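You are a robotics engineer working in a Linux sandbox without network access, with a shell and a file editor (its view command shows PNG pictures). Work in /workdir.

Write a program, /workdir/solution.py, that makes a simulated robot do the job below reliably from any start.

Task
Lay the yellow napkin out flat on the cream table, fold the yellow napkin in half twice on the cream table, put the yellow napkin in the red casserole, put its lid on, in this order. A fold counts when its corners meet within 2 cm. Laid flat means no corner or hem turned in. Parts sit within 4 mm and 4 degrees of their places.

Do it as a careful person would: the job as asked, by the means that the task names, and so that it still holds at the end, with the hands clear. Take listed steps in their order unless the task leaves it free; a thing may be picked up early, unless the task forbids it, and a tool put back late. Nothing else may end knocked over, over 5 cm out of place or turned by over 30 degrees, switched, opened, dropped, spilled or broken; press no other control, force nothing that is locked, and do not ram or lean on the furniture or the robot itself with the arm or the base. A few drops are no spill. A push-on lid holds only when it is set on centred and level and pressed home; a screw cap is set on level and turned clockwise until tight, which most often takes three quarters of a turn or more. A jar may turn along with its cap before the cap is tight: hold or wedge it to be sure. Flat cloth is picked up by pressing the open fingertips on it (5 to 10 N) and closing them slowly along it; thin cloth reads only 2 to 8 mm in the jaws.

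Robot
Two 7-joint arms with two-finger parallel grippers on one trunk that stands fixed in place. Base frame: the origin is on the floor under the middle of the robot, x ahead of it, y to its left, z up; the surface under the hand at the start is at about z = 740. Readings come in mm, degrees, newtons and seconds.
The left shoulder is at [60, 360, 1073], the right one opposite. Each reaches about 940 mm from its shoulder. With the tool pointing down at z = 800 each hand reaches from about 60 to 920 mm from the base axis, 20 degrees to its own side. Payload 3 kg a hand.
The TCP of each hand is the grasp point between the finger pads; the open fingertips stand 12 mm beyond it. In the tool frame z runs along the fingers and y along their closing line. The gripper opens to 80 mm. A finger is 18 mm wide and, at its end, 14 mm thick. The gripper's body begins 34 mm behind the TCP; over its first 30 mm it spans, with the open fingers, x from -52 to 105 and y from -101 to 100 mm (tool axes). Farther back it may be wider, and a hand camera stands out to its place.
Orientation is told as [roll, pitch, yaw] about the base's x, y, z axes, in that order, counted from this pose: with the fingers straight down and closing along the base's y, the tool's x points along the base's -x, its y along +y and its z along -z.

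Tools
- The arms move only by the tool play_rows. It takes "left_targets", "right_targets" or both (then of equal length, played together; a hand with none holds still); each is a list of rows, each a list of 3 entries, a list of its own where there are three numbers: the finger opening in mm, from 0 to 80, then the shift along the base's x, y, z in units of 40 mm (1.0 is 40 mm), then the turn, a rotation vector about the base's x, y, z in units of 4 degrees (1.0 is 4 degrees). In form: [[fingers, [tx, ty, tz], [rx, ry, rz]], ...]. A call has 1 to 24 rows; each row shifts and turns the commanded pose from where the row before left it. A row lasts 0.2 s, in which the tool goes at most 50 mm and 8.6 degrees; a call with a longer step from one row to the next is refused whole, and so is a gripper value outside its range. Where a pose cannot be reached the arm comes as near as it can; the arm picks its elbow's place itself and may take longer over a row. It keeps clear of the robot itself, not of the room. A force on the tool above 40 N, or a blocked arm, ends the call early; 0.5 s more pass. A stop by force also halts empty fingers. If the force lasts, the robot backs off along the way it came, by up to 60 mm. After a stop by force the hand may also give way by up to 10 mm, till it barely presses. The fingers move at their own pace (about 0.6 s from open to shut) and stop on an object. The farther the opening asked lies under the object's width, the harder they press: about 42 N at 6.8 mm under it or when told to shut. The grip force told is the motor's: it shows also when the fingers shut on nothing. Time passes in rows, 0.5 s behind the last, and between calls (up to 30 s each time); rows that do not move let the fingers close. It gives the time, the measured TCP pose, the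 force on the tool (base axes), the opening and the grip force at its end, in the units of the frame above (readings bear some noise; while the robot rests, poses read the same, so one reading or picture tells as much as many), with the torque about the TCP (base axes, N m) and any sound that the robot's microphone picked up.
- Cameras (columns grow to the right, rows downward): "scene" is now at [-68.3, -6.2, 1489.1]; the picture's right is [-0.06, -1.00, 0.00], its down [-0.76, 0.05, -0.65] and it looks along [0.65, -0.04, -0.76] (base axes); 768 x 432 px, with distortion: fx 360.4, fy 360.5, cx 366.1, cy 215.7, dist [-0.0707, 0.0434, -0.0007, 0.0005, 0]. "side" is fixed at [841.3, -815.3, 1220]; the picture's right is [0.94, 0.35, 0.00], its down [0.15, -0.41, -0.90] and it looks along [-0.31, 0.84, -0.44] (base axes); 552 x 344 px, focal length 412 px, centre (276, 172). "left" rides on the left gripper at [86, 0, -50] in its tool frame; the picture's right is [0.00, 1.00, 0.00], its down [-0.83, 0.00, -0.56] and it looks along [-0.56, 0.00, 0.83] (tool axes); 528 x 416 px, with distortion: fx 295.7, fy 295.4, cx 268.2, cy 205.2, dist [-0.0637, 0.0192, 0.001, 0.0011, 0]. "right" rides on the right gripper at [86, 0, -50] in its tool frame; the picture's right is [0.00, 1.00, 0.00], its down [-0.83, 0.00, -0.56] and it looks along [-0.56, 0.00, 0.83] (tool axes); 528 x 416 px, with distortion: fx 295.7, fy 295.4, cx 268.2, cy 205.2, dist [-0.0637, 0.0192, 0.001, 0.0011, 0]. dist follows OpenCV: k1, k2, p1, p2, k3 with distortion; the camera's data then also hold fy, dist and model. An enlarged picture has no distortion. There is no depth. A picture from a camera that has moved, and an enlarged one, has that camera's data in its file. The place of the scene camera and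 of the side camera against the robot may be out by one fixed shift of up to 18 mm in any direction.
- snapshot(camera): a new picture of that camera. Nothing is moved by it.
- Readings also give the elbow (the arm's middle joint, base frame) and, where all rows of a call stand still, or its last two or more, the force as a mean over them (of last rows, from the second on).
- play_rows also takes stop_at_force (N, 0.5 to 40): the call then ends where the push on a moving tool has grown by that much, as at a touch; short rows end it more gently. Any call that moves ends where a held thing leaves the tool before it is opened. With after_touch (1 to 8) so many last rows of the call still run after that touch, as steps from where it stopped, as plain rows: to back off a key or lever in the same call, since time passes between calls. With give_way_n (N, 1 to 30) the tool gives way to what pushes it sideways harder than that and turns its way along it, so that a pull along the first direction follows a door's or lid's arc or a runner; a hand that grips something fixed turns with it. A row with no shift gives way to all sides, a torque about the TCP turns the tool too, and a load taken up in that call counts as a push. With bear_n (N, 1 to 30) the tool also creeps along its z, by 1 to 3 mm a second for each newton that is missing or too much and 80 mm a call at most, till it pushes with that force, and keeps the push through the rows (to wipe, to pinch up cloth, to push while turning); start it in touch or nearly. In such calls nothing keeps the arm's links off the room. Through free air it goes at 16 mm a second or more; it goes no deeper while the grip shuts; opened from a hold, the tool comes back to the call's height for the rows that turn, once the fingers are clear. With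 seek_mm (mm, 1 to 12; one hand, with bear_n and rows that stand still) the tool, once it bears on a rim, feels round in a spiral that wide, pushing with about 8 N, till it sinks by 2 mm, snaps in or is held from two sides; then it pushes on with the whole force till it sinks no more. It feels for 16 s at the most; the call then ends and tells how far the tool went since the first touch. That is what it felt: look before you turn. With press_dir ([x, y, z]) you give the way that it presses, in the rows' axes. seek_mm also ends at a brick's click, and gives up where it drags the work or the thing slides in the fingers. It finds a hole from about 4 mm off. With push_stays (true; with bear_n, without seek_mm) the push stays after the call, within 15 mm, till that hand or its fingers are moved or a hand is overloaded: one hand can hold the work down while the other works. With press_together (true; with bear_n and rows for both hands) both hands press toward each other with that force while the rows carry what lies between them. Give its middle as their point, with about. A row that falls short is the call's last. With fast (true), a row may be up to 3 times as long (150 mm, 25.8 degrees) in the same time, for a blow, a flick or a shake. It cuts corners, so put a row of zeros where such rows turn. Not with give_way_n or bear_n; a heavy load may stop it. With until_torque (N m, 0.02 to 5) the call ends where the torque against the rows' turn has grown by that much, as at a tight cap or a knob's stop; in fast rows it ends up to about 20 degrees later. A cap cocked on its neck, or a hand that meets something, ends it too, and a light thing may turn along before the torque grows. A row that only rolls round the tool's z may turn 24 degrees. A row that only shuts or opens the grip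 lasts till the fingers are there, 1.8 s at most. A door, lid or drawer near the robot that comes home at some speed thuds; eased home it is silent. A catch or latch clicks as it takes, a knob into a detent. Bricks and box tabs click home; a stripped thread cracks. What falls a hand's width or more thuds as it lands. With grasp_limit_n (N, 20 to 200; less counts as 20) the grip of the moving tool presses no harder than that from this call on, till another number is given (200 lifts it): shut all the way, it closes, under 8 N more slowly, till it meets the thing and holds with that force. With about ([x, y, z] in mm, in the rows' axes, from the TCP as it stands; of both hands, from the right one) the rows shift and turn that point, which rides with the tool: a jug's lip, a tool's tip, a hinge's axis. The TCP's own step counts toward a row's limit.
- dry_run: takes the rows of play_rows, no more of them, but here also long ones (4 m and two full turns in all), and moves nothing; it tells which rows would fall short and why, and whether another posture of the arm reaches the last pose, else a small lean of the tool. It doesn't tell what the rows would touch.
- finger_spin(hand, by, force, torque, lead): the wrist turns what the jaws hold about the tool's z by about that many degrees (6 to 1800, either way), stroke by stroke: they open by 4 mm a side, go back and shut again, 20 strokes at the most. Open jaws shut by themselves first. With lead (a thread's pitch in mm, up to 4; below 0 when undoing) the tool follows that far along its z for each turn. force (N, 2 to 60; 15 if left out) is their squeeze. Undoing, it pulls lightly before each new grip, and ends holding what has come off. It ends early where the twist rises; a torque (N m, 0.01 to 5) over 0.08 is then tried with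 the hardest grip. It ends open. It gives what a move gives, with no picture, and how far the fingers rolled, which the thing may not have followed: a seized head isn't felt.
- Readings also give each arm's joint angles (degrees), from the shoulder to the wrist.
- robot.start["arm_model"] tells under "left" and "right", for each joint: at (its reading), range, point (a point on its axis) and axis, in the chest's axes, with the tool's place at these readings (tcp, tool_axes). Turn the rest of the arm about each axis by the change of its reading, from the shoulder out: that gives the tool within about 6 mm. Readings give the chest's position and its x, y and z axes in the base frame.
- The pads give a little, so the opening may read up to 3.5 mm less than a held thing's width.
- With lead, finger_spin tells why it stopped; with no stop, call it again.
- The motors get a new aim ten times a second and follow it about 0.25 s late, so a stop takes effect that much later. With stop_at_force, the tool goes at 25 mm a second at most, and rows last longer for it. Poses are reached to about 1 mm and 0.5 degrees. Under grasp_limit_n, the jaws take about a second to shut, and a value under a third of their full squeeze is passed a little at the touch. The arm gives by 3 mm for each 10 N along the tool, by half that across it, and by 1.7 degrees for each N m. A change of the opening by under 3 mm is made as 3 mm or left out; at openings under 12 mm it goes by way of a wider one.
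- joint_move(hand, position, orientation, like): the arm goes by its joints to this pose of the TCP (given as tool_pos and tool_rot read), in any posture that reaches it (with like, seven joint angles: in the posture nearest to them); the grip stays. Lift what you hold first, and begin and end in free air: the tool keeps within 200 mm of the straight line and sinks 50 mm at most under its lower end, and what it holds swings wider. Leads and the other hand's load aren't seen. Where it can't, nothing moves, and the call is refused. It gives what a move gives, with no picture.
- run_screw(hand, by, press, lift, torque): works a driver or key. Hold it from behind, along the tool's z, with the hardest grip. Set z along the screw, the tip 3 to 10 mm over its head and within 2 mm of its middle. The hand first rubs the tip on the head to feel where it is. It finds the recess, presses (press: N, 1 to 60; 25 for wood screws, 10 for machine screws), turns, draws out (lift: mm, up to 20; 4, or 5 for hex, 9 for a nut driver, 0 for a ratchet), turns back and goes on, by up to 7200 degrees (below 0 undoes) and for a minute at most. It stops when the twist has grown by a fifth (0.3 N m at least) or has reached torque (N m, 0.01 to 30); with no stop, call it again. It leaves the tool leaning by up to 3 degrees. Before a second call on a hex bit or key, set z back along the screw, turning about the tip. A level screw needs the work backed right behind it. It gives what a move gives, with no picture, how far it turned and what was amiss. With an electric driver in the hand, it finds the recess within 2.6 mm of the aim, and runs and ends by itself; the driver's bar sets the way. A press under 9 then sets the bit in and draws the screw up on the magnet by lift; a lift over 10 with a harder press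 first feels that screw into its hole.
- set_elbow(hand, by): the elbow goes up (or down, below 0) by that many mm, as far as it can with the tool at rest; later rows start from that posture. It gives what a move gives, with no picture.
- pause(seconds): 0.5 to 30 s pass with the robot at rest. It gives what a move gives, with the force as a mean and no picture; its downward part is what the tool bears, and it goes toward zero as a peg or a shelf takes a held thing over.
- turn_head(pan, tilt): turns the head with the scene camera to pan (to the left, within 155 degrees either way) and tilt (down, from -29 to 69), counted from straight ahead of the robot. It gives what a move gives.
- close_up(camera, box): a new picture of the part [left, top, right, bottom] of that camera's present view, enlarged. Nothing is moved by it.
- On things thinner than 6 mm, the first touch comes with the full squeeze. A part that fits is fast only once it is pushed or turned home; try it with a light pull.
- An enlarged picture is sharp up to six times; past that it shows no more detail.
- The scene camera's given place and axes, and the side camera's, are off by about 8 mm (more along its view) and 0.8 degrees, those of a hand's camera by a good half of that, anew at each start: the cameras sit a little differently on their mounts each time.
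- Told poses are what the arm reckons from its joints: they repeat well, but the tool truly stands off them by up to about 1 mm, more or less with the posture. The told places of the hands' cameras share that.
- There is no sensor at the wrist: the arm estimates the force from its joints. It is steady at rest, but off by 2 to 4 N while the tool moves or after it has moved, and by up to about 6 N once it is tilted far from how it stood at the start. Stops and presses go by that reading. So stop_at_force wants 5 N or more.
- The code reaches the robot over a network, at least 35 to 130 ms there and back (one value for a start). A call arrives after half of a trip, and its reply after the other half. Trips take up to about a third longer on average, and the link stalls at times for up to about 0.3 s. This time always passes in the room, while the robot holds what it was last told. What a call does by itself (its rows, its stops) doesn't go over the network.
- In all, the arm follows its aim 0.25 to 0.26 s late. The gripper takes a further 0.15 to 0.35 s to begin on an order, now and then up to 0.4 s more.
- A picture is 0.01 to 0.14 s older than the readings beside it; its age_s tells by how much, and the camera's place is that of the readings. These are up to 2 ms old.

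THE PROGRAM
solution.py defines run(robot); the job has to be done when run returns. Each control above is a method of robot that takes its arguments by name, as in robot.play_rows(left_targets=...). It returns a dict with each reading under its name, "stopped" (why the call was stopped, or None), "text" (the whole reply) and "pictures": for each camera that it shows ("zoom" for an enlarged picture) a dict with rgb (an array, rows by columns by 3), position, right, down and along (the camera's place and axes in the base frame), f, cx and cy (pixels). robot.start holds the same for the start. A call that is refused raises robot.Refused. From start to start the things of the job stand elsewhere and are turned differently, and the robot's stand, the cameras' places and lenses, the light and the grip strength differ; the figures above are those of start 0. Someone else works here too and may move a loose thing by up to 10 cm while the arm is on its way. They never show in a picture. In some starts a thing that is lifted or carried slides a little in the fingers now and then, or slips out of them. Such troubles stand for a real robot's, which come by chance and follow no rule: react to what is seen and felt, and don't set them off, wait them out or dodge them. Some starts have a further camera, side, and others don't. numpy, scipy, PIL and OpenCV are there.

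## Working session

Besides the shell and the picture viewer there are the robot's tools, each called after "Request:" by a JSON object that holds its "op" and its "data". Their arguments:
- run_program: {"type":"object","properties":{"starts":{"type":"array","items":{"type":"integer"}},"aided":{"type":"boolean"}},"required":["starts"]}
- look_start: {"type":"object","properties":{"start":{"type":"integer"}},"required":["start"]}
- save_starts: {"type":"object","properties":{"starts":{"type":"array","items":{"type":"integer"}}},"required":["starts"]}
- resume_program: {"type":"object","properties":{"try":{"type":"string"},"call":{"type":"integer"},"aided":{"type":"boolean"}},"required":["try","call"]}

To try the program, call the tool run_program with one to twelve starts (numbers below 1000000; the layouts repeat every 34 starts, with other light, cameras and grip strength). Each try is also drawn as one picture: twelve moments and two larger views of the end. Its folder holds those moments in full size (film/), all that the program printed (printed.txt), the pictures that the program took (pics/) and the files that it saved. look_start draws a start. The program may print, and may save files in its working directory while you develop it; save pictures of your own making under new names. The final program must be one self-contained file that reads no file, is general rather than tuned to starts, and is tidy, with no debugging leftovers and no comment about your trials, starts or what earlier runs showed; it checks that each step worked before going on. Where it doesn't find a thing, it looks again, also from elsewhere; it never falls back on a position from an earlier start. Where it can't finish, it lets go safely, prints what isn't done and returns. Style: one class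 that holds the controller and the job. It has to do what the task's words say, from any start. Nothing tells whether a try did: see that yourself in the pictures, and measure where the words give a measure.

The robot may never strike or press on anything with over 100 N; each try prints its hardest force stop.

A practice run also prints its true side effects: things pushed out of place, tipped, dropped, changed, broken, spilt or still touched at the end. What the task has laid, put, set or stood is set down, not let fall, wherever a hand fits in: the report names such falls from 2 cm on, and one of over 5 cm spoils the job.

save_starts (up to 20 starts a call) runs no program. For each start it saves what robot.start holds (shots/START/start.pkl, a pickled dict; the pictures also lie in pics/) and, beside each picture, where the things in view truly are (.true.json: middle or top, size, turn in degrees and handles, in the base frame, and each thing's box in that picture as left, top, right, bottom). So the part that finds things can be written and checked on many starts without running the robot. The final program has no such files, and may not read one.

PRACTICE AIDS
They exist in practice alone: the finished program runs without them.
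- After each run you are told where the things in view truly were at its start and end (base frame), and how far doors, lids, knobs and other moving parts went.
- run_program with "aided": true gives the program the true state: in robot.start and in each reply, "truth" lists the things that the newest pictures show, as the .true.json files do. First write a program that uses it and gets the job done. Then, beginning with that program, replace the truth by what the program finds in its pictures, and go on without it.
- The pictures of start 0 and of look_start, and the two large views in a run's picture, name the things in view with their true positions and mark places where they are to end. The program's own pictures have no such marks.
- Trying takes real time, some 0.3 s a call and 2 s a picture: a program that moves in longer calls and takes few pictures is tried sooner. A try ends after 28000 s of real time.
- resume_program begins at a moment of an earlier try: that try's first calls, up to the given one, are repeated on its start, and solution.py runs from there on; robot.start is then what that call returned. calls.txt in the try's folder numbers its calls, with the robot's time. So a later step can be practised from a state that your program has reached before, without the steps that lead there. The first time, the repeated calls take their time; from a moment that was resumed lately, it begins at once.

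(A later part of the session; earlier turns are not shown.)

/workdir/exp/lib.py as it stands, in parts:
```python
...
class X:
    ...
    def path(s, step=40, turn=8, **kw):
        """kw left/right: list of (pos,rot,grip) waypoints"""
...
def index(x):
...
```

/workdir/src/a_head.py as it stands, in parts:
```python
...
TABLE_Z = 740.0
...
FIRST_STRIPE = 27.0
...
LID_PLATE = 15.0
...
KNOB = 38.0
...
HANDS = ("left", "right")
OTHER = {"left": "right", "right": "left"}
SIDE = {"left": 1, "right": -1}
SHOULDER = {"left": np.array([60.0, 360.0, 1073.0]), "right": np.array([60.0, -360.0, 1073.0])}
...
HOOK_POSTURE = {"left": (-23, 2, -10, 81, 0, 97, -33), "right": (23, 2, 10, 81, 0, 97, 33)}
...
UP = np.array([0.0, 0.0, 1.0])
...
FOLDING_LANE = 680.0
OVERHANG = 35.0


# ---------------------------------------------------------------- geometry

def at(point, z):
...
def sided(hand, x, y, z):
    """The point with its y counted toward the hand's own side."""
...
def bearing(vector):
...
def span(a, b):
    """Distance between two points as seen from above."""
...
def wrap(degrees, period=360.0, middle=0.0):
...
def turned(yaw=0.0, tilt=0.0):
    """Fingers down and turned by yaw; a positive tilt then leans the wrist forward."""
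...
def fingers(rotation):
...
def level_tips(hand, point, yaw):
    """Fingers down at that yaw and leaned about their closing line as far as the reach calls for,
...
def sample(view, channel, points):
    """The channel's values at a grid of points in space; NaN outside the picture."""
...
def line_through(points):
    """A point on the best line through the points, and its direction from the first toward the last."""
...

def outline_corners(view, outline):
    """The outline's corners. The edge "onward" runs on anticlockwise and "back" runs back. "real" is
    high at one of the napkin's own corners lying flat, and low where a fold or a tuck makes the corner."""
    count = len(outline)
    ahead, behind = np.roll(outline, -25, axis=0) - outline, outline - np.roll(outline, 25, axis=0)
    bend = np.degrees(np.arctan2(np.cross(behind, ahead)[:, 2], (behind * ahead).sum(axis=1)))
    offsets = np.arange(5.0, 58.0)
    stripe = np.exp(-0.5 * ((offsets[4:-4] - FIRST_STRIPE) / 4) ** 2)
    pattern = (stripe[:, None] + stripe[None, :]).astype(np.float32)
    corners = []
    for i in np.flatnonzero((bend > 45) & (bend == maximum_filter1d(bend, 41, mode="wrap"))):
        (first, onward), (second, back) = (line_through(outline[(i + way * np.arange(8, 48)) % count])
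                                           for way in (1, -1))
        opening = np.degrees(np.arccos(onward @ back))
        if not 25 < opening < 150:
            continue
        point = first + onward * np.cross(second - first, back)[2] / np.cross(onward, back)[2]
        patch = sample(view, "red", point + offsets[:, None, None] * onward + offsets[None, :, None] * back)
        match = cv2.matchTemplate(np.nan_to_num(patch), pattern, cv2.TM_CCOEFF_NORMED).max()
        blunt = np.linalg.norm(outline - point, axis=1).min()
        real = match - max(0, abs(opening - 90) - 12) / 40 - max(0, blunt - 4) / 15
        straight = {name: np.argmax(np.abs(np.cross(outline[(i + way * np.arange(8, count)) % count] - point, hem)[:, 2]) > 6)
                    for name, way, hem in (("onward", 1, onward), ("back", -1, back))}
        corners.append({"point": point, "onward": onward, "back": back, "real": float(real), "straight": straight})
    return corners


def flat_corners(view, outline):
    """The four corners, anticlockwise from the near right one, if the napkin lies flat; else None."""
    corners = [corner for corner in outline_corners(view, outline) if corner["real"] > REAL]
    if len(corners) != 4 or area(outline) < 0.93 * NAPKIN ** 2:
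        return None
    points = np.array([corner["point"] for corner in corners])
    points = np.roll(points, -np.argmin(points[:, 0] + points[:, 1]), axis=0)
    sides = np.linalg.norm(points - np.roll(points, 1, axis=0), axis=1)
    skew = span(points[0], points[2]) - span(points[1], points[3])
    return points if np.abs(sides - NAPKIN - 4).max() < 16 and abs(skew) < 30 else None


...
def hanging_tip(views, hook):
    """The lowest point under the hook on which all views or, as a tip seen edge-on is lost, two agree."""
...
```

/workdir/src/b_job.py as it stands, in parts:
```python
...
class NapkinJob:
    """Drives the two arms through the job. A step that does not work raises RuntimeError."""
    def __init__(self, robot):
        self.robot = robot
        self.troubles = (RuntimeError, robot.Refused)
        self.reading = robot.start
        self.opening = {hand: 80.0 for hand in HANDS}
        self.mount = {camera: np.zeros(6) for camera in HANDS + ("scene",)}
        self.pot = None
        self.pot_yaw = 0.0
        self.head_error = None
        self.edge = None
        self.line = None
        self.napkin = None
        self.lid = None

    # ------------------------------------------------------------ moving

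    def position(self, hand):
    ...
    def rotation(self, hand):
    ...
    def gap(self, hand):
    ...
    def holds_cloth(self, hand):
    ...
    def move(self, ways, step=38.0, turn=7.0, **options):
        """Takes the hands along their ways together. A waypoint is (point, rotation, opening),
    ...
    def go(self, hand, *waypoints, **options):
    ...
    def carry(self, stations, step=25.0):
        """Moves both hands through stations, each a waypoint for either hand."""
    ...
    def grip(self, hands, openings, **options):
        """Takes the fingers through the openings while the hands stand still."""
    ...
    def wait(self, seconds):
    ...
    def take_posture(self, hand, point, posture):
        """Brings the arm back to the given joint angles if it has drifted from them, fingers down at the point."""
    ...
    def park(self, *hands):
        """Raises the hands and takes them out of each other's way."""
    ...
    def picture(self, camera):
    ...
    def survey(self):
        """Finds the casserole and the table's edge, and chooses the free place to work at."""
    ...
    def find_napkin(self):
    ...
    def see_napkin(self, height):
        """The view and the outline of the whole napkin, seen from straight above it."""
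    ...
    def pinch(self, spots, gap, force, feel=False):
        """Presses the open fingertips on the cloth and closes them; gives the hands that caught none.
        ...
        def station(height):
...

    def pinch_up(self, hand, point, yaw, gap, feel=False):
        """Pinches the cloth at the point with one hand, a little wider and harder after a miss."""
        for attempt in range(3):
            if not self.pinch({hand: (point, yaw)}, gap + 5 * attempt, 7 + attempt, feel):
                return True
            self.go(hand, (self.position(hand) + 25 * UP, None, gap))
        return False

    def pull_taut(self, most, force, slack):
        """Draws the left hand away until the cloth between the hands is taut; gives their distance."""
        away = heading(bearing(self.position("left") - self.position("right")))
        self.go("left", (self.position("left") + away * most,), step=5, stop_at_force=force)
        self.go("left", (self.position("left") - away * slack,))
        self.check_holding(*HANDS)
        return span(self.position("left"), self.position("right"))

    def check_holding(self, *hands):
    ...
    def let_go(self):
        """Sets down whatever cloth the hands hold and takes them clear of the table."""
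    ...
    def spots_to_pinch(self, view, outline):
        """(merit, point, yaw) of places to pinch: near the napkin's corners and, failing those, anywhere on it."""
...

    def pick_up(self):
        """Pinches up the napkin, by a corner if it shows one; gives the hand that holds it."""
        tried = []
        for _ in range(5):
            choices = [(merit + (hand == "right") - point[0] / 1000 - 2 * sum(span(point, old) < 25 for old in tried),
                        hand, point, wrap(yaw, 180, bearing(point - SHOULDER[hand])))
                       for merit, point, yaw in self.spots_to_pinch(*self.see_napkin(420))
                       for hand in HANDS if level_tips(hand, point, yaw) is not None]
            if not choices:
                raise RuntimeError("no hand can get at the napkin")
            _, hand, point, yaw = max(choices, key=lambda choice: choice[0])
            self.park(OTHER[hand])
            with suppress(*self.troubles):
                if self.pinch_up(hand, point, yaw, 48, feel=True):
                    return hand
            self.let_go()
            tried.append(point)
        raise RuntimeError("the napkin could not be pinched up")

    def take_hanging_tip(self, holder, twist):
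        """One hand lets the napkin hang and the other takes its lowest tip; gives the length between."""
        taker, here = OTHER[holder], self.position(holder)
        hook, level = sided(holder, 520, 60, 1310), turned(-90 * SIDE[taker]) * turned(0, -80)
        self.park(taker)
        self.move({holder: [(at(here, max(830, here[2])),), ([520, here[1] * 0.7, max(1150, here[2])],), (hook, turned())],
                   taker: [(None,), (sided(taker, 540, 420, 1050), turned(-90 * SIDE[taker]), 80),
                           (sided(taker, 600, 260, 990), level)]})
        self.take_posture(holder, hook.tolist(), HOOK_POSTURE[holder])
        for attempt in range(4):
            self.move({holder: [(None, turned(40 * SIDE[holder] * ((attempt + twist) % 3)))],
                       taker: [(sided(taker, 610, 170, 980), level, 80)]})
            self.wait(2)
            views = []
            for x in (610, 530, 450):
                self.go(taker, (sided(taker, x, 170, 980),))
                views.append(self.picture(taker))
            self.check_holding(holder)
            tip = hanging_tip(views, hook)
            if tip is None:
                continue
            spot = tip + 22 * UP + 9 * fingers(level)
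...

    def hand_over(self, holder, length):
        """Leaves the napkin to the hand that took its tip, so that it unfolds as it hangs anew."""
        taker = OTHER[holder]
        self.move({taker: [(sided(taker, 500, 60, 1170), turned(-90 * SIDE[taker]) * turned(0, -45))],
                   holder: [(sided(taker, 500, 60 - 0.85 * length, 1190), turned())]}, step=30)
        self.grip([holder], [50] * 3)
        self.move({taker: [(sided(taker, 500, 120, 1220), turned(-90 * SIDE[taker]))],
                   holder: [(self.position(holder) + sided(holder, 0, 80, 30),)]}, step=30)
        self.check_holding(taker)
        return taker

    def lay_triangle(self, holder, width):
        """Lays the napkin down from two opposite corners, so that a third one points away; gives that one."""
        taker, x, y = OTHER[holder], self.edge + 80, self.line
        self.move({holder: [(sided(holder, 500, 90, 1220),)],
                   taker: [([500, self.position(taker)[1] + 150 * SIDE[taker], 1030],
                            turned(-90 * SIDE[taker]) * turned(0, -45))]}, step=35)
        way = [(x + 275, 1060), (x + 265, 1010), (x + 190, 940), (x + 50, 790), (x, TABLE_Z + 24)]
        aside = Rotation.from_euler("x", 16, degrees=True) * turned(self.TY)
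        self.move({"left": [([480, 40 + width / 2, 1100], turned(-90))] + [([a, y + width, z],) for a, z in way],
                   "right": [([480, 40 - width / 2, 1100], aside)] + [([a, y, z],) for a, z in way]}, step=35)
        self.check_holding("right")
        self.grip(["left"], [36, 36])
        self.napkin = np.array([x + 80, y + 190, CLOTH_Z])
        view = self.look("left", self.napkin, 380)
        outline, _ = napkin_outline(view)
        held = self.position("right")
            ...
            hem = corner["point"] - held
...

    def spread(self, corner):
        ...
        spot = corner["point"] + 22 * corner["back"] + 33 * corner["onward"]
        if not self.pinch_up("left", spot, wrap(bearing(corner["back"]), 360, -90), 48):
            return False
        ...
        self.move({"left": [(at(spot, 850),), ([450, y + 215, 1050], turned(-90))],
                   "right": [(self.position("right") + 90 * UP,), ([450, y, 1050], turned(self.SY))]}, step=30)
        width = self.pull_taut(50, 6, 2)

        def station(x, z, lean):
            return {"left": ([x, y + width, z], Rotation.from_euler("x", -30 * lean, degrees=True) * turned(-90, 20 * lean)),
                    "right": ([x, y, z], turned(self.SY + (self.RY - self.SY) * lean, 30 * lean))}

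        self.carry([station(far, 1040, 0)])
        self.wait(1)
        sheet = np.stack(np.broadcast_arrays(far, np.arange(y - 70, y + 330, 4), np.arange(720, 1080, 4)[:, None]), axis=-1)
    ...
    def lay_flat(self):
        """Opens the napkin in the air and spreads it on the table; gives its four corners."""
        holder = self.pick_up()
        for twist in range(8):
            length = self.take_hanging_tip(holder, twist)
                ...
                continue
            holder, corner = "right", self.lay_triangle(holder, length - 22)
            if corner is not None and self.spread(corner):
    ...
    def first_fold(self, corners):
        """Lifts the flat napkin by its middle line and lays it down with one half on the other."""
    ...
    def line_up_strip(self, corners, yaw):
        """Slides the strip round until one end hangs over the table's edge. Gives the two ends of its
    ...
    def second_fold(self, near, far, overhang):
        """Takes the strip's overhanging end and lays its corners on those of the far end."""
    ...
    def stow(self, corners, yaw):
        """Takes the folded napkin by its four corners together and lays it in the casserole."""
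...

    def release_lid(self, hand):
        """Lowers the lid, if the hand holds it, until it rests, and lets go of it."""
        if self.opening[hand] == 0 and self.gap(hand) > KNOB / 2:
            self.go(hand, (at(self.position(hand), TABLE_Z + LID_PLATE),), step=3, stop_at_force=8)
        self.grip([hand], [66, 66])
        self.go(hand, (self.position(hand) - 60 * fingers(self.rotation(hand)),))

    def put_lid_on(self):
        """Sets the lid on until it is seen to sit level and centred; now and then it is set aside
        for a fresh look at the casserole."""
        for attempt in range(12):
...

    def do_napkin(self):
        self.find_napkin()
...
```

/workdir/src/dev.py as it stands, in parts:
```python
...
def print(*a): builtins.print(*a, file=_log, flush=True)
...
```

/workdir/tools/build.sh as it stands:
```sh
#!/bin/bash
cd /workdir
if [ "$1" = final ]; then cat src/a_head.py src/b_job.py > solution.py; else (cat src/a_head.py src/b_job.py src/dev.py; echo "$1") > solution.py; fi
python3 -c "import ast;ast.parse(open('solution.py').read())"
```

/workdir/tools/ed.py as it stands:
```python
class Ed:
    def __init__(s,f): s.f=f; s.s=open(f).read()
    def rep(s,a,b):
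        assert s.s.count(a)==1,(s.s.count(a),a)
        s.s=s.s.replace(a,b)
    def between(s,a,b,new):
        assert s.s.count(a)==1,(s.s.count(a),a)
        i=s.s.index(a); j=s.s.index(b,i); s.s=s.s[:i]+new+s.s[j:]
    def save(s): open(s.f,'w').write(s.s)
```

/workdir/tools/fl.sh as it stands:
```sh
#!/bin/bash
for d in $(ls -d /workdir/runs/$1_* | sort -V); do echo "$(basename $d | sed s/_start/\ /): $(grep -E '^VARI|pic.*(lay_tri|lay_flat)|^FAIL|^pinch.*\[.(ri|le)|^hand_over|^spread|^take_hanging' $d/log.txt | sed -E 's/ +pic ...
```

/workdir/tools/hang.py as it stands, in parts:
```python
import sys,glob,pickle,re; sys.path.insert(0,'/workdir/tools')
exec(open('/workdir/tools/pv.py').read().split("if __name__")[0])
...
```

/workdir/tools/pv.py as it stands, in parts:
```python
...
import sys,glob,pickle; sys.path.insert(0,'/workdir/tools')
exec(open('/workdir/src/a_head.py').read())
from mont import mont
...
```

View /workdir/view/m0.png

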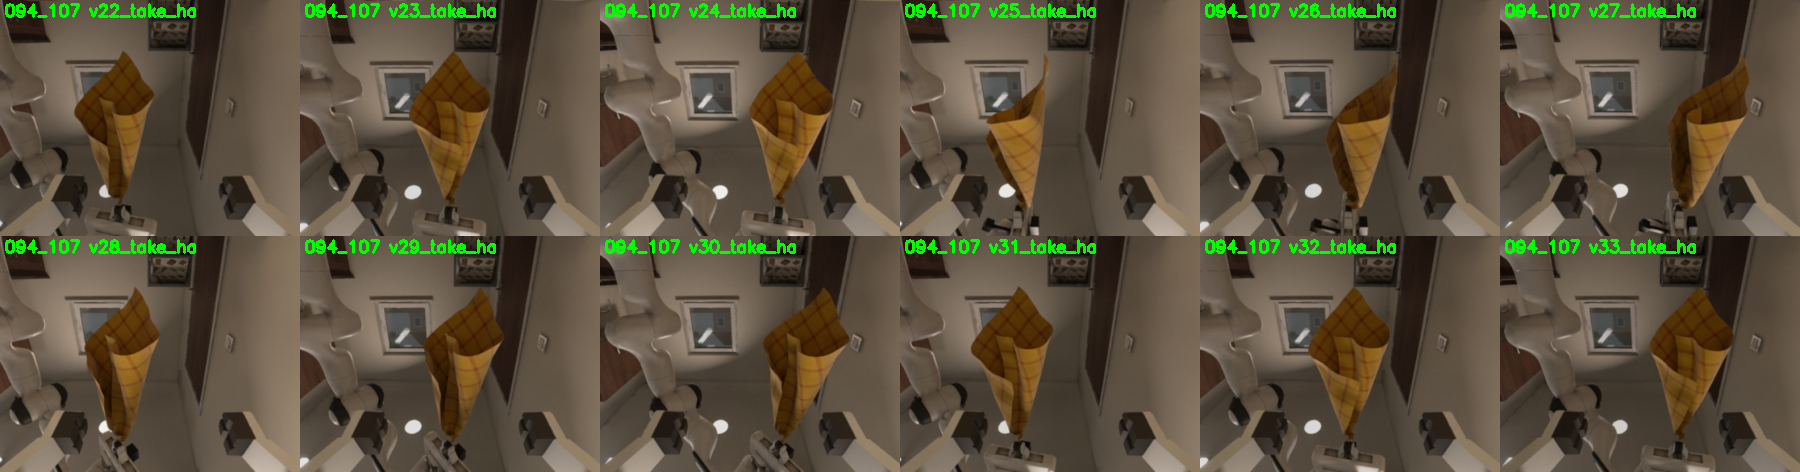

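```bash
cd /workdir; cat > /tmp/e.py <<'E'
import sys; sys.path.insert(0,'/workdir/tools')
from ed import Ed
e=Ed('/workdir/src/a_head.py')
e.between('def outline_corners(view, outline):','def flat_corners','''def outline_corners(view, outline):
    """The outline's corners. The edge "onward" runs on anticlockwise and "back" runs back; "straight" tells
    how far each does. "real" is high at one of the napkin's own corners lying flat, by its stripes,
    and low where a fold or a tuck makes the corner."""
    count = len(outline)
    ahead, behind = np.roll(outline, -25, axis=0) - outline, outline - np.roll(outline, 25, axis=0)
    bend = np.degrees(np.arctan2(np.cross(behind, ahead)[:, 2], (behind * ahead).sum(axis=1)))
    offsets = np.arange(5.0, 58.0)
    stripe = np.exp(-0.5 * ((offsets[4:-4] - FIRST_STRIPE) / 4) ** 2)
    pattern = (stripe[:, None] + stripe[None, :]).astype(np.float32)
    corners = []
    for i in np.flatnonzero((bend > 45) & (bend == maximum_filter1d(bend, 41, mode="wrap"))):
        runs = [outline[(i + way * np.arange(8, count)) % count] for way in (1, -1)]
        (first, onward), (second, back) = (line_through(run[:40]) for run in runs)
        opening = np.degrees(np.arccos(np.clip(onward @ back, -1, 1)))
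        if not 25 < opening < 150:
            continue
        point = first + onward * np.cross(second - first, back)[2] / np.cross(onward, back)[2]
        patch = sample(view, "red", point + offsets[:, None, None] * onward + offsets[None, :, None] * back)
        match = cv2.matchTemplate(np.nan_to_num(patch), pattern, cv2.TM_CCOEFF_NORMED).max()
        blunt = np.linalg.norm(outline - point, axis=1).min()
        real = match - max(0, abs(opening - 90) - 12) / 40 - max(0, blunt - 4) / 15
        straight = {name: np.argmax(np.abs(np.cross(run - point, edge)[:, 2]) > 6)
                    for name, run, edge in zip(("onward", "back"), runs, (onward, back))}
        corners.append({"point": point, "onward": onward, "back": back, "straight": straight, "real": float(real)})
    return corners


''')
e.rep('''OVERHANG = 35.0
''','''OVERHANG = 35.0

STEPS = ("laying the napkin flat", "the first fold", "the second fold", "putting it in the casserole", "the lid")
''')
e.save()
e=Ed('/workdir/src/b_job.py')
e.rep('''        self.lid = None

''','''        self.lid = None
        self.steps_done = 0

''')
e.rep('* turned(self.TY)','* turned(30)')
e.rep('turned(self.SY))]}','turned(90))]}')
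e.between('        def station(x, z, lean):','        self.carry([station(far, 1040, 0)])','''        def station(x, z, lean):
            aside = Rotation.from_euler("x", -30 * lean, degrees=True)
            return {"left": ([x, y + width, z], aside * turned(-90, 20 * lean)),
                    "right": ([x, y, z], turned(90, 30 * lean))}

''')
e.between('    def pinch_up(self','    def pull_taut','''    def pinch_up(self, hand, point, yaw):
        """Pinches flat cloth at the point with one hand, a little wider and harder after a miss."""
        for attempt in range(3):
            if not self.pinch({hand: (point, yaw)}, 48 + 5 * attempt, 7 + attempt):
                return True
            self.go(hand, (self.position(hand) + 25 * UP, None, 48))
        return False

''')
e.rep('360, -90), 48):','360, -90)):')
e.between('    def pick_up(self):','    def hand_over','''    def pick_up(self):
        """Pinches up the napkin, by a corner if it shows one; gives the hand that holds it."""
        missed = []
        for attempt in range(9):
            choices = [(merit + (hand == "right") - point[0] / 1000 - sum(span(point, old) < 25 for old in missed),
                        hand, point, wrap(yaw, 180, bearing(point - SHOULDER[hand])))
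                       for merit, point, yaw in self.spots_to_pinch(*self.see_napkin(420))
                       for hand in HANDS if level_tips(hand, point, yaw) is not None]
            if not choices:
                raise RuntimeError("no hand can get at the napkin")
            _, hand, point, yaw = max(choices, key=lambda choice: choice[0])
            self.park(OTHER[hand])
            with suppress(*self.troubles):
                if not self.pinch({hand: (point, yaw)}, 48, 7 + attempt % 3, feel=True):
                    return hand
            self.let_go()
            missed.append(point)
        raise RuntimeError("the napkin could not be pinched up")

    def take_hanging_tip(self, holder, twist):
        """One hand lets the napkin hang and the other takes its lowest tip; gives the length between.
        After a miss the napkin is turned. Its tip is best taken edge-on, where it is hard to see,
        so the last sighting is turned along with it."""
        taker, here = OTHER[holder], self.position(holder)
        hook, level = sided(holder, 520, 60, 1310), turned(-90 * SIDE[taker]) * turned(0, -80)
        self.park(taker)
        self.move({holder: [(at(here, max(830, here[2])),), ([520, here[1] * 0.7, max(1150, here[2])],),
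                            (hook, turned())],
                   taker: [(None,), (sided(taker, 540, 420, 1050), turned(-90 * SIDE[taker]), 80),
                           (sided(taker, 600, 260, 990), level)]})
        self.take_posture(holder, hook.tolist(), HOOK_POSTURE[holder])
        offset = None
        for attempt in range(6):
            turn = turned(40 * SIDE[holder] * ((2 * attempt + twist) % 3))
            self.move({holder: [(None, turn)], taker: [(sided(taker, 610, 170, 980), level, 80)]})
            self.wait(2)
            views = []
            for x in (610, 530, 450):
                self.go(taker, (sided(taker, x, 170, 980),))
                views.append(self.picture(taker))
            self.check_holding(holder)
            if (tip := hanging_tip(views, hook)) is not None:
                offset = turn.inv().apply(tip - hook)
            if offset is None:
                continue
            spot = hook + turn.apply(offset) + (22 + 2 * attempt) * UP + 9 * fingers(level)
            self.go(taker, (spot - 80 * fingers(level),), (spot,), step=30)
            self.grip([taker], [0, 0])
            if self.holds_cloth(taker):
                return float(np.linalg.norm(offset)) - 2 * attempt
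            self.go(taker, (None, None, 80), (spot - 120 * fingers(level),))
        raise RuntimeError("the hanging napkin's tip could not be taken")

''')
e.between('        for twist in range(8):','            holder, corner = "right"','''        for twist in range(4):
            length = self.take_hanging_tip(holder, twist)
            if length < 335 or self.gap(holder) > 5:
                holder = self.hand_over(holder, length)
                continue
''')
e.between('    def release_lid(self','    def put_lid_on','''    def release_lid(self, hand):
        """Lowers the lid, if the hand holds it, until it rests, and lets go of it."""
        if self.opening[hand] == 0 and self.gap(hand) > KNOB / 2:
            with suppress(*self.troubles):
                self.go(hand, (at(self.position(hand), TABLE_Z + LID_PLATE),), step=3, stop_at_force=8)
        with suppress(*self.troubles):
            self.grip([hand], [66, 66])
            self.go(hand, (self.position(hand) - 60 * fingers(self.rotation(hand)),))

''')
i=e.s.index('    def do_napkin(self):'); e.s=e.s[:i]+'''    # ------------------------------------------------------------ the whole job

    def do_napkin(self):
        """Lays the napkin flat, folds it and stows it; starts over where a step goes wrong."""
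        for _ in range(8):
            self.steps_done = 0
            self.find_napkin()
            try:
                flat = self.lay_flat()
                self.steps_done = 1
                strip = self.first_fold(flat)
                self.steps_done = 2
                square = self.second_fold(*self.line_up_strip(*strip))
                self.steps_done = 3
                self.stow(*square)
                self.steps_done = 4
                return
            except self.troubles as trouble:
                print(f"Starting over with the napkin: {trouble}.")
                self.let_go()
        raise RuntimeError("too many tries went wrong")

    def run(self):
        try:
            self.survey()
            self.do_napkin()
            self.put_lid_on()
            print("The napkin lies folded in the casserole and the lid is on.")
        except self.troubles as trouble:
            print(f"Stopped, as {trouble}. Not done: {', '.join(STEPS[self.steps_done:])}.")
        self.park(*HANDS)


def run(robot):
    NapkinJob(robot).run()
'''
e.save()
E
python3 /tmp/e.py; tools/build.sh 'def DEV(job):
    k = start_no() % 6; print("VARIANT", ["flat", "strip", "square", "dropR", "dropL", "dropstow"][k])
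    job.survey(); job.find_napkin()
    if k == 3:
        h = job.pick_up(); job.go(h, (at(job.position(h), 850),), ([560, -280, 1100],)); job.grip([h], [50] * 3)
    elif k == 4:
        h = job.pick_up(); job.take_hanging_tip(h, 0); job.hand_over(h, 356); job.go("left", ([520, 260, 1150],)); job.grip(["left"], [50] * 3)
    else:
        flat = job.lay_flat()
        if k > 0: strip = job.first_fold(flat)
        if k > 1: sq = job.second_fold(*job.line_up_strip(*strip))
        if k == 5:
            def drop(*a):
                job.grip(["left"], [50] * 3); del job.over_pot; raise RuntimeError("dropped")
            job.over_pot = drop
            try: job.stow(*sq)
            except RuntimeError: pass
    job.let_go(); print("VARIANT restart")
    for _ in range(4):
        job.find_napkin()
        try: job.lay_flat(); return
        except job.troubles: job.let_go()'
```

```text
(no output)
```

Request:
{"op": "run_program", "data": {"starts": [101,102,103,104,105,106,113,114,115,116,117,118], "aided": true}}

```text
start 101: the program ran to its end; ended at 534 s after 260 calls; force stops 0; side effects: none; picture: runs/095_start101/film.png
truly, at the start (base frame, mm): yellow napkin middle [668.0, -290.0, 746.0], its own corners [[597.0, -300.0, 741.0], [506.0, -407.0, 742.0], [671.0, -223.0, 749.0], [853.0, -204.0, 746.0]], 53% lying open; cream table top [647.0, 345.0, 740.0], turned -90.0 degrees; hot box top [415.0, -20.0, 748.0], turned -90.0 degrees; red casserole lid middle [738.0, 7.0, 763.0], turned -97.0 degrees; red casserole middle [415.0, -20.0, 775.0], turned -90.0 degrees
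truly, at the end (base frame, mm): yellow napkin middle [445.0, 451.0, 741.0], its own corners [[596.0, 296.0, 741.0], [302.0, 301.0, 741.0], [297.0, 592.0, 741.0], [593.0, 595.0, 741.0]], 100% lying open; cream table top [647.0, 345.0, 740.0], turned -90.0 degrees; hot box top [415.0, -20.0, 748.0], turned -90.0 degrees; red casserole lid middle [738.0, 7.0, 763.0], turned -97.0 degrees

start 102: the program ran to its end; ended at 301 s after 151 calls; force stops 0; side effects: none; picture: runs/095_start102/film.png
truly, at the start (base frame, mm): yellow napkin middle [601.0, -295.0, 746.0], its own corners [[530.0, -298.0, 741.0], [427.0, -397.0, 742.0], [607.0, -229.0, 748.0], [794.0, -228.0, 749.0]], 53% lying open; cream table top [647.0, 345.0, 740.0], turned -90.0 degrees; hot box top [415.0, -20.0, 748.0], turned -90.0 degrees; red casserole lid middle [736.0, 67.0, 763.0], turned 24.0 degrees; red casserole middle [415.0, -20.0, 775.0], turned -90.0 degrees
truly, at the end (base frame, mm): yellow napkin middle [444.0, 399.0, 741.0], its own corners [[289.0, 550.0, 741.0], [296.0, 257.0, 741.0], [594.0, 259.0, 741.0], [589.0, 550.0, 741.0]], 100% lying open; cream table top [647.0, 345.0, 740.0], turned -90.0 degrees; hot box top [415.0, -20.0, 748.0], turned -90.0 degrees; red casserole lid middle [736.0, 67.0, 763.0], turned 24.0 degrees

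start 103: the program ran to its end; ended at 392 s after 185 calls; force stops 0; side effects: none; picture: runs/095_start103/film.png
truly, at the start (base frame, mm): yellow napkin middle [671.0, -247.0, 746.0], its own corners [[598.0, -236.0, 741.0], [480.0, -309.0, 743.0], [695.0, -187.0, 748.0], [873.0, -221.0, 750.0]], 53% lying open; cream table top [697.0, 395.0, 740.0], turned -90.0 degrees; hot box top [465.0, 30.0, 748.0], turned -90.0 degrees; red casserole lid middle [775.0, 61.0, 763.0], turned 111.0 degrees; red casserole middle [465.0, 30.0, 775.0], turned -90.0 degrees
truly, at the end (base frame, mm): yellow napkin middle [466.0, 406.0, 741.0], its own corners [[622.0, 258.0, 741.0], [325.0, 254.0, 741.0], [320.0, 547.0, 744.0], [617.0, 550.0, 743.0]], 100% lying open; cream table top [697.0, 395.0, 740.0], turned -90.0 degrees; hot box top [465.0, 30.0, 748.0], turned -90.0 degrees; red casserole lid middle [775.0, 61.0, 763.0], turned 111.0 degrees

start 104: the program ran to its end; ended at 654 s after 341 calls; force stops 0; side effects: none; picture: runs/095_start104/film.png
truly, at the start (base frame, mm): yellow napkin middle [682.0, -289.0, 746.0], its own corners [[609.0, -296.0, 741.0], [518.0, -405.0, 743.0], [688.0, -223.0, 748.0], [869.0, -205.0, 749.0]], 54% lying open; cream table top [647.0, 345.0, 740.0], turned -90.0 degrees; hot box top [415.0, -20.0, 748.0], turned -90.0 degrees; red casserole lid middle [730.0, 27.0, 763.0], turned 17.0 degrees; red casserole middle [415.0, -20.0, 775.0], turned -90.0 degrees
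truly, at the end (base frame, mm): yellow napkin middle [439.0, 419.0, 741.0], its own corners [[591.0, 272.0, 741.0], [297.0, 265.0, 741.0], [292.0, 556.0, 741.0], [590.0, 565.0, 741.0]], 100% lying open; cream table top [647.0, 345.0, 740.0], turned -90.0 degrees; hot box top [415.0, -20.0, 748.0], turned -90.0 degrees; red casserole lid middle [730.0, 27.0, 763.0], turned 17.0 degrees

start 105: the program ran to its end; ended at 854 s after 445 calls; force stops 1, the hardest at 40 N; side effects: none; picture: runs/095_start105/film.png
truly, at the start (base frame, mm): yellow napkin middle [592.0, -320.0, 746.0], its own corners [[512.0, -321.0, 741.0], [416.0, -415.0, 743.0], [607.0, -257.0, 753.0], [785.0, -259.0, 754.0]], 53% lying open; cream table top [647.0, 295.0, 740.0], turned -90.0 degrees; hot box top [415.0, -70.0, 748.0], turned -90.0 degrees; red casserole lid middle [771.0, -48.0, 763.0], turned 113.0 degrees; red casserole middle [415.0, -70.0, 775.0], turned -90.0 degrees
truly, at the end (base frame, mm): yellow napkin middle [450.0, 400.0, 741.0], its own corners [[587.0, 572.0, 743.0], [292.0, 527.0, 747.0], [322.0, 236.0, 741.0], [591.0, 296.0, 741.0]], 100% lying open; cream table top [647.0, 295.0, 740.0], turned -90.0 degrees; hot box top [415.0, -70.0, 748.0], turned -90.0 degrees; red casserole lid middle [771.0, -48.0, 763.0], turned 113.0 degrees

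start 106: the program ran to its end; ended at 1003 s after 525 calls; force stops 0; side effects: none; picture: runs/095_start106/film.png
truly, at the start (base frame, mm): yellow napkin middle [685.0, -290.0, 745.0], its own corners [[603.0, -281.0, 741.0], [506.0, -381.0, 743.0], [699.0, -228.0, 743.0], [880.0, -236.0, 755.0]], 53% lying open; cream table top [647.0, 345.0, 740.0], turned -90.0 degrees; hot box top [415.0, -20.0, 748.0], turned -90.0 degrees; red casserole lid middle [742.0, 46.0, 763.0], turned -30.0 degrees; red casserole middle [415.0, -20.0, 775.0], turned -90.0 degrees
truly, at the end (base frame, mm): yellow napkin middle [389.0, 419.0, 746.0], its own corners [[326.0, 633.0, 741.0], [484.0, 425.0, 741.0], [317.0, 221.0, 746.0], [491.0, 419.0, 741.0]], 47% lying open; cream table top [647.0, 345.0, 740.0], turned -90.0 degrees; hot box top [415.0, -20.0, 748.0], turned -90.0 degrees; red casserole lid middle [742.0, 46.0, 763.0], turned -30.0 degrees

start 113: the program ran to its end; ended at 634 s after 286 calls; force stops 0; side effects: none; picture: runs/095_start113/film.png
truly, at the start (base frame, mm): yellow napkin middle [644.0, -293.0, 746.0], its own corners [[568.0, -304.0, 741.0], [480.0, -406.0, 742.0], [649.0, -229.0, 747.0], [829.0, -210.0, 752.0]], 52% lying open; cream table top [647.0, 345.0, 740.0], turned -90.0 degrees; hot box top [415.0, -20.0, 748.0], turned -90.0 degrees; red casserole lid middle [733.0, 42.0, 763.0], turned -137.0 degrees; red casserole middle [415.0, -20.0, 775.0], turned -90.0 degrees
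truly, at the end (base frame, mm): yellow napkin middle [446.0, 433.0, 741.0], its own corners [[298.0, 275.0, 741.0], [594.0, 288.0, 742.0], [589.0, 583.0, 741.0], [293.0, 570.0, 741.0]], 100% lying open; cream table top [647.0, 345.0, 740.0], turned -90.0 degrees; hot box top [415.0, -20.0, 748.0], turned -90.0 degrees; red casserole lid middle [733.0, 42.0, 763.0], turned -137.0 degrees

start 114: the program ran to its end; ended at 705 s after 351 calls; force stops 0; side effects: none; picture: runs/095_start114/film.png
truly, at the start (base frame, mm): yellow napkin middle [650.0, -231.0, 746.0], its own corners [[575.0, -235.0, 741.0], [475.0, -328.0, 742.0], [660.0, -168.0, 743.0], [842.0, -163.0, 750.0]], 52% lying open; cream table top [647.0, 395.0, 740.0], turned -90.0 degrees; hot box top [415.0, 30.0, 748.0], turned -90.0 degrees; red casserole lid middle [721.0, 108.0, 763.0], turned -87.0 degrees; red casserole middle [415.0, 30.0, 775.0], turned -90.0 degrees
truly, at the end (base frame, mm): yellow napkin middle [386.0, 429.0, 744.0], its own corners [[330.0, 635.0, 751.0], [427.0, 488.0, 754.0], [306.0, 289.0, 757.0], [468.0, 431.0, 742.0]], 47% lying open; cream table top [647.0, 395.0, 740.0], turned -90.0 degrees; hot box top [538.0, 21.0, 748.0], turned -120.0 degrees; red casserole lid middle [792.0, 99.0, 763.0], turned -77.0 degrees

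start 115: the program ran to its end; ended at 636 s after 308 calls; force stops 0; side effects: none; picture: runs/095_start115/film.png
truly, at the start (base frame, mm): yellow napkin middle [736.0, -316.0, 745.0], its own corners [[659.0, -308.0, 741.0], [557.0, -409.0, 744.0], [755.0, -251.0, 747.0], [932.0, -261.0, 750.0]], 54% lying open; cream table top [697.0, 295.0, 740.0], turned -90.0 degrees; hot box top [465.0, -70.0, 748.0], turned -90.0 degrees; red casserole lid middle [763.0, -72.0, 763.0], turned -83.0 degrees; red casserole middle [465.0, -70.0, 775.0], turned -90.0 degrees
truly, at the end (base frame, mm): yellow napkin middle [467.0, 413.0, 741.0], its own corners [[619.0, 268.0, 749.0], [325.0, 258.0, 741.0], [319.0, 554.0, 741.0], [617.0, 556.0, 745.0]], 100% lying open; cream table top [697.0, 295.0, 740.0], turned -90.0 degrees; hot box top [465.0, -70.0, 748.0], turned -90.0 degrees; red casserole lid middle [763.0, -72.0, 763.0], turned -83.0 degrees

start 116: the program ran to its end; ended at 457 s after 224 calls; force stops 0; side effects: none; picture: runs/095_start116/film.png
truly, at the start (base frame, mm): yellow napkin middle [658.0, -376.0, 746.0], its own corners [[583.0, -369.0, 741.0], [479.0, -465.0, 742.0], [668.0, -311.0, 745.0], [856.0, -323.0, 750.0]], 54% lying open; cream table top [648.0, 245.0, 740.0], turned -90.0 degrees; hot box top [415.0, -120.0, 748.0], turned -90.0 degrees; red casserole lid middle [731.0, -25.0, 763.0], turned 42.0 degrees; red casserole middle [415.0, -120.0, 775.0], turned -90.0 degrees
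truly, at the end (base frame, mm): yellow napkin middle [444.0, 401.0, 741.0], its own corners [[292.0, 548.0, 741.0], [292.0, 256.0, 741.0], [591.0, 257.0, 741.0], [589.0, 552.0, 741.0]], 100% lying open; cream table top [648.0, 245.0, 740.0], turned -90.0 degrees; hot box top [415.0, -120.0, 748.0], turned -90.0 degrees; red casserole lid middle [731.0, -25.0, 763.0], turned 42.0 degrees

start 117: the program ran to its end; ended at 265 s after 140 calls; force stops 0; side effects: none; picture: runs/095_start117/film.png
truly, at the start (base frame, mm): yellow napkin middle [643.0, -280.0, 746.0], its own corners [[569.0, -278.0, 741.0], [465.0, -371.0, 741.0], [653.0, -217.0, 743.0], [840.0, -221.0, 750.0]], 54% lying open; cream table top [647.0, 345.0, 740.0], turned -90.0 degrees; hot box top [415.0, -20.0, 748.0], turned -90.0 degrees; red casserole lid middle [795.0, 36.0, 763.0], turned -127.0 degrees; red casserole middle [415.0, -20.0, 775.0], turned -90.0 degrees
truly, at the end (base frame, mm): yellow napkin middle [444.0, 431.0, 741.0], its own corners [[587.0, 594.0, 748.0], [294.0, 571.0, 741.0], [304.0, 279.0, 741.0], [599.0, 301.0, 741.0]], 100% lying open; cream table top [647.0, 345.0, 740.0], turned -90.0 degrees; hot box top [415.0, -20.0, 748.0], turned -90.0 degrees; red casserole lid middle [795.0, 36.0, 763.0], turned -127.0 degrees

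start 118: the program ran to its end; ended at 411 s after 208 calls; force stops 0; side effects: none; picture: runs/095_start118/film.png
truly, at the start (base frame, mm): yellow napkin middle [662.0, -195.0, 746.0], its own corners [[587.0, -183.0, 741.0], [481.0, -279.0, 741.0], [665.0, -129.0, 746.0], [863.0, -152.0, 749.0]], 53% lying open; cream table top [647.0, 445.0, 740.0], turned -90.0 degrees; hot box top [415.0, 80.0, 748.0], turned -90.0 degrees; red casserole lid middle [738.0, 91.0, 763.0], turned -104.0 degrees; red casserole middle [415.0, 80.0, 775.0], turned -90.0 degrees
truly, at the end (base frame, mm): yellow napkin middle [440.0, 434.0, 741.0], its own corners [[291.0, 582.0, 741.0], [588.0, 584.0, 741.0], [590.0, 300.0, 741.0], [291.0, 287.0, 741.0]], 98% lying open; cream table top [647.0, 445.0, 740.0], turned -90.0 degrees; hot box top [415.0, 80.0, 748.0], turned -90.0 degrees; red casserole lid middle [738.0, 91.0, 763.0], turned -104.0 degrees
```

```bash
cd /workdir; tools/fl.sh 095; grep -H "^STOP\|^SHORT" runs/095*/log.txt | cut -c10-230; python3 tools/pv.py 8 230 runs/095_start{104,105,106,114,115}/v*lay_tri*.pkl
```

```text
095 101: dropstow L357 T 0.67/774 STrue FLAT 1.0/744 !stow@135 ('dropped') restart L260 HO L272 HO L255 HO L382 T 0.63/783 STrue FLAT 1.0/747 
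095 102: flat L357 T 0.6/774 STrue FLAT 1.0/743 restart L359 T 0.6/774 STrue FLAT 1.0/747 
095 103: strip L357 T 0.61/775 STrue FLAT 1.0/744 restart L362 T 0.47/769 L365 T 0.5/767 STrue FLAT 1.0/747 
095 104: square L358 T 0.6/775 STrue FLAT 1.0/744 restart L263 HO L266 HO L243 HO L305 HO !lay_flat@226 ('the napkin does not open') L296 HO L371 T 0.45/779 L375 T 0.58/777 STrue FLAT 1.0/746 
095 105: dropR restart L199 HO L246 HO L364 T 0.46/784 L365 T 0.48/785 !lay_flat@139 ('the napkin does not open') L367 T 0.53/774 L368 T 0.51/765 L367 T 0.51/767 L366 T 0.53/767 !lay_flat@238 ('the napkin does not open') L335 T 0.48/784 L335 T 0.47/783 L332 HO L366 T 0.43/791 !lay_flat@334 ('the napkin does not open') L379 T 0.45/774 L380 T 0.46/774 L382 T 0.47/774 STrue FLAT 1.0/747 !lay_flat@439 ('the na
095 106: dropL L358 HO restart L308 HO L363 T 0.52/779 SFalse L379 T 0.55/774 L381 T 0.62/771 !lay_flat@211 ('the napkin does not open') L343 T 0.39/780 L361 T 0.5/779 L360 T 0.52/782 L363 !lay_triangle@305 ('stopped in row 4 (left hand): the held t L247 HO L374 T 0.5/783 L374 T 0.48/784 L375 T 0.47/784 !lay_flat@419 ('the napkin does not open') L355 T 0.46/774 L348 T 0.47/775 L352 T 0.49/775 L354 T 0.46/7
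095 113: dropstow L359 T 0.62/776 STrue FLAT 1.0/744 !stow@159 ('dropped') restart L294 HO L353 T 0.51/781 SFalse L379 T 0.46/779 STrue FLAT 1.0/748 
095 114: flat L358 T 0.63/777 STrue FLAT 1.0/744 restart L361 T 0.48/781 STrue FLAT 0.93/762 FLAT 0.93/762 !lay_flat@152 ('the napkin does not lie flat') L355 T 0.35/784 STrue FLAT 1.0/749 !lay_flat@216 ('the napkin does not lie flat') !take_hanging_tip@235 ('a pose was out of reach') L355 T 0.48/769 L360 T 0.44/768 L359 T 0.44/769 L359 T 0.46/768 !lay_flat@344 ('the napkin does not open') 
095 115: strip L351 T 0.59/776 STrue FLAT 1.0/744 restart L354 T 0.62/772 STrue FLAT 1.0/749 !lay_flat@177 ('the napkin does not lie flat') L336 T 0.47/785 SFalse L354 T 0.45/781 L349 T 0.49/777 STrue FLAT 1.0/749 
095 116: square L358 T 0.64/775 STrue FLAT 1.0/750 restart L309 HO L357 T 0.5/790 STrue FLAT 1.0/745 
095 117: dropR restart L247 HO L356 T 0.37/776 L372 T 0.39/776 STrue FLAT 1.0/749 
095 118: dropL L356 HO restart L253 HO L275 HO L294 HO L365 T 0.49/796 !lay_flat@144 ('the napkin does not open') L341 T 0.55/790 STrue FLAT 0.98/753 
start105/log.txt:STOP 56 92 stopped in row 5 (right hand): the held thing left the tool; the commanded pose is now the measured one
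start105/log.txt:STOP 351 660 stopped in row 3 (right hand): the force on the tool passed its limit at 40 N (the readings are from after the stop); the commanded pose is now the me
start106/log.txt:STOP 305 563 stopped in row 4 (left hand): the held thing left the tool; the commanded pose is now the measured one
start114/log.txt:SHORT 235 hed as far as the arm can: row 15 (row 15: the arm would meet the other arm; short by 21.0 mm and 0.0 degrees) [ 55. -19. -59. 132. -19.  59. -83.] [ 37.  37.  25.  59. -14.  87.  45.]
```

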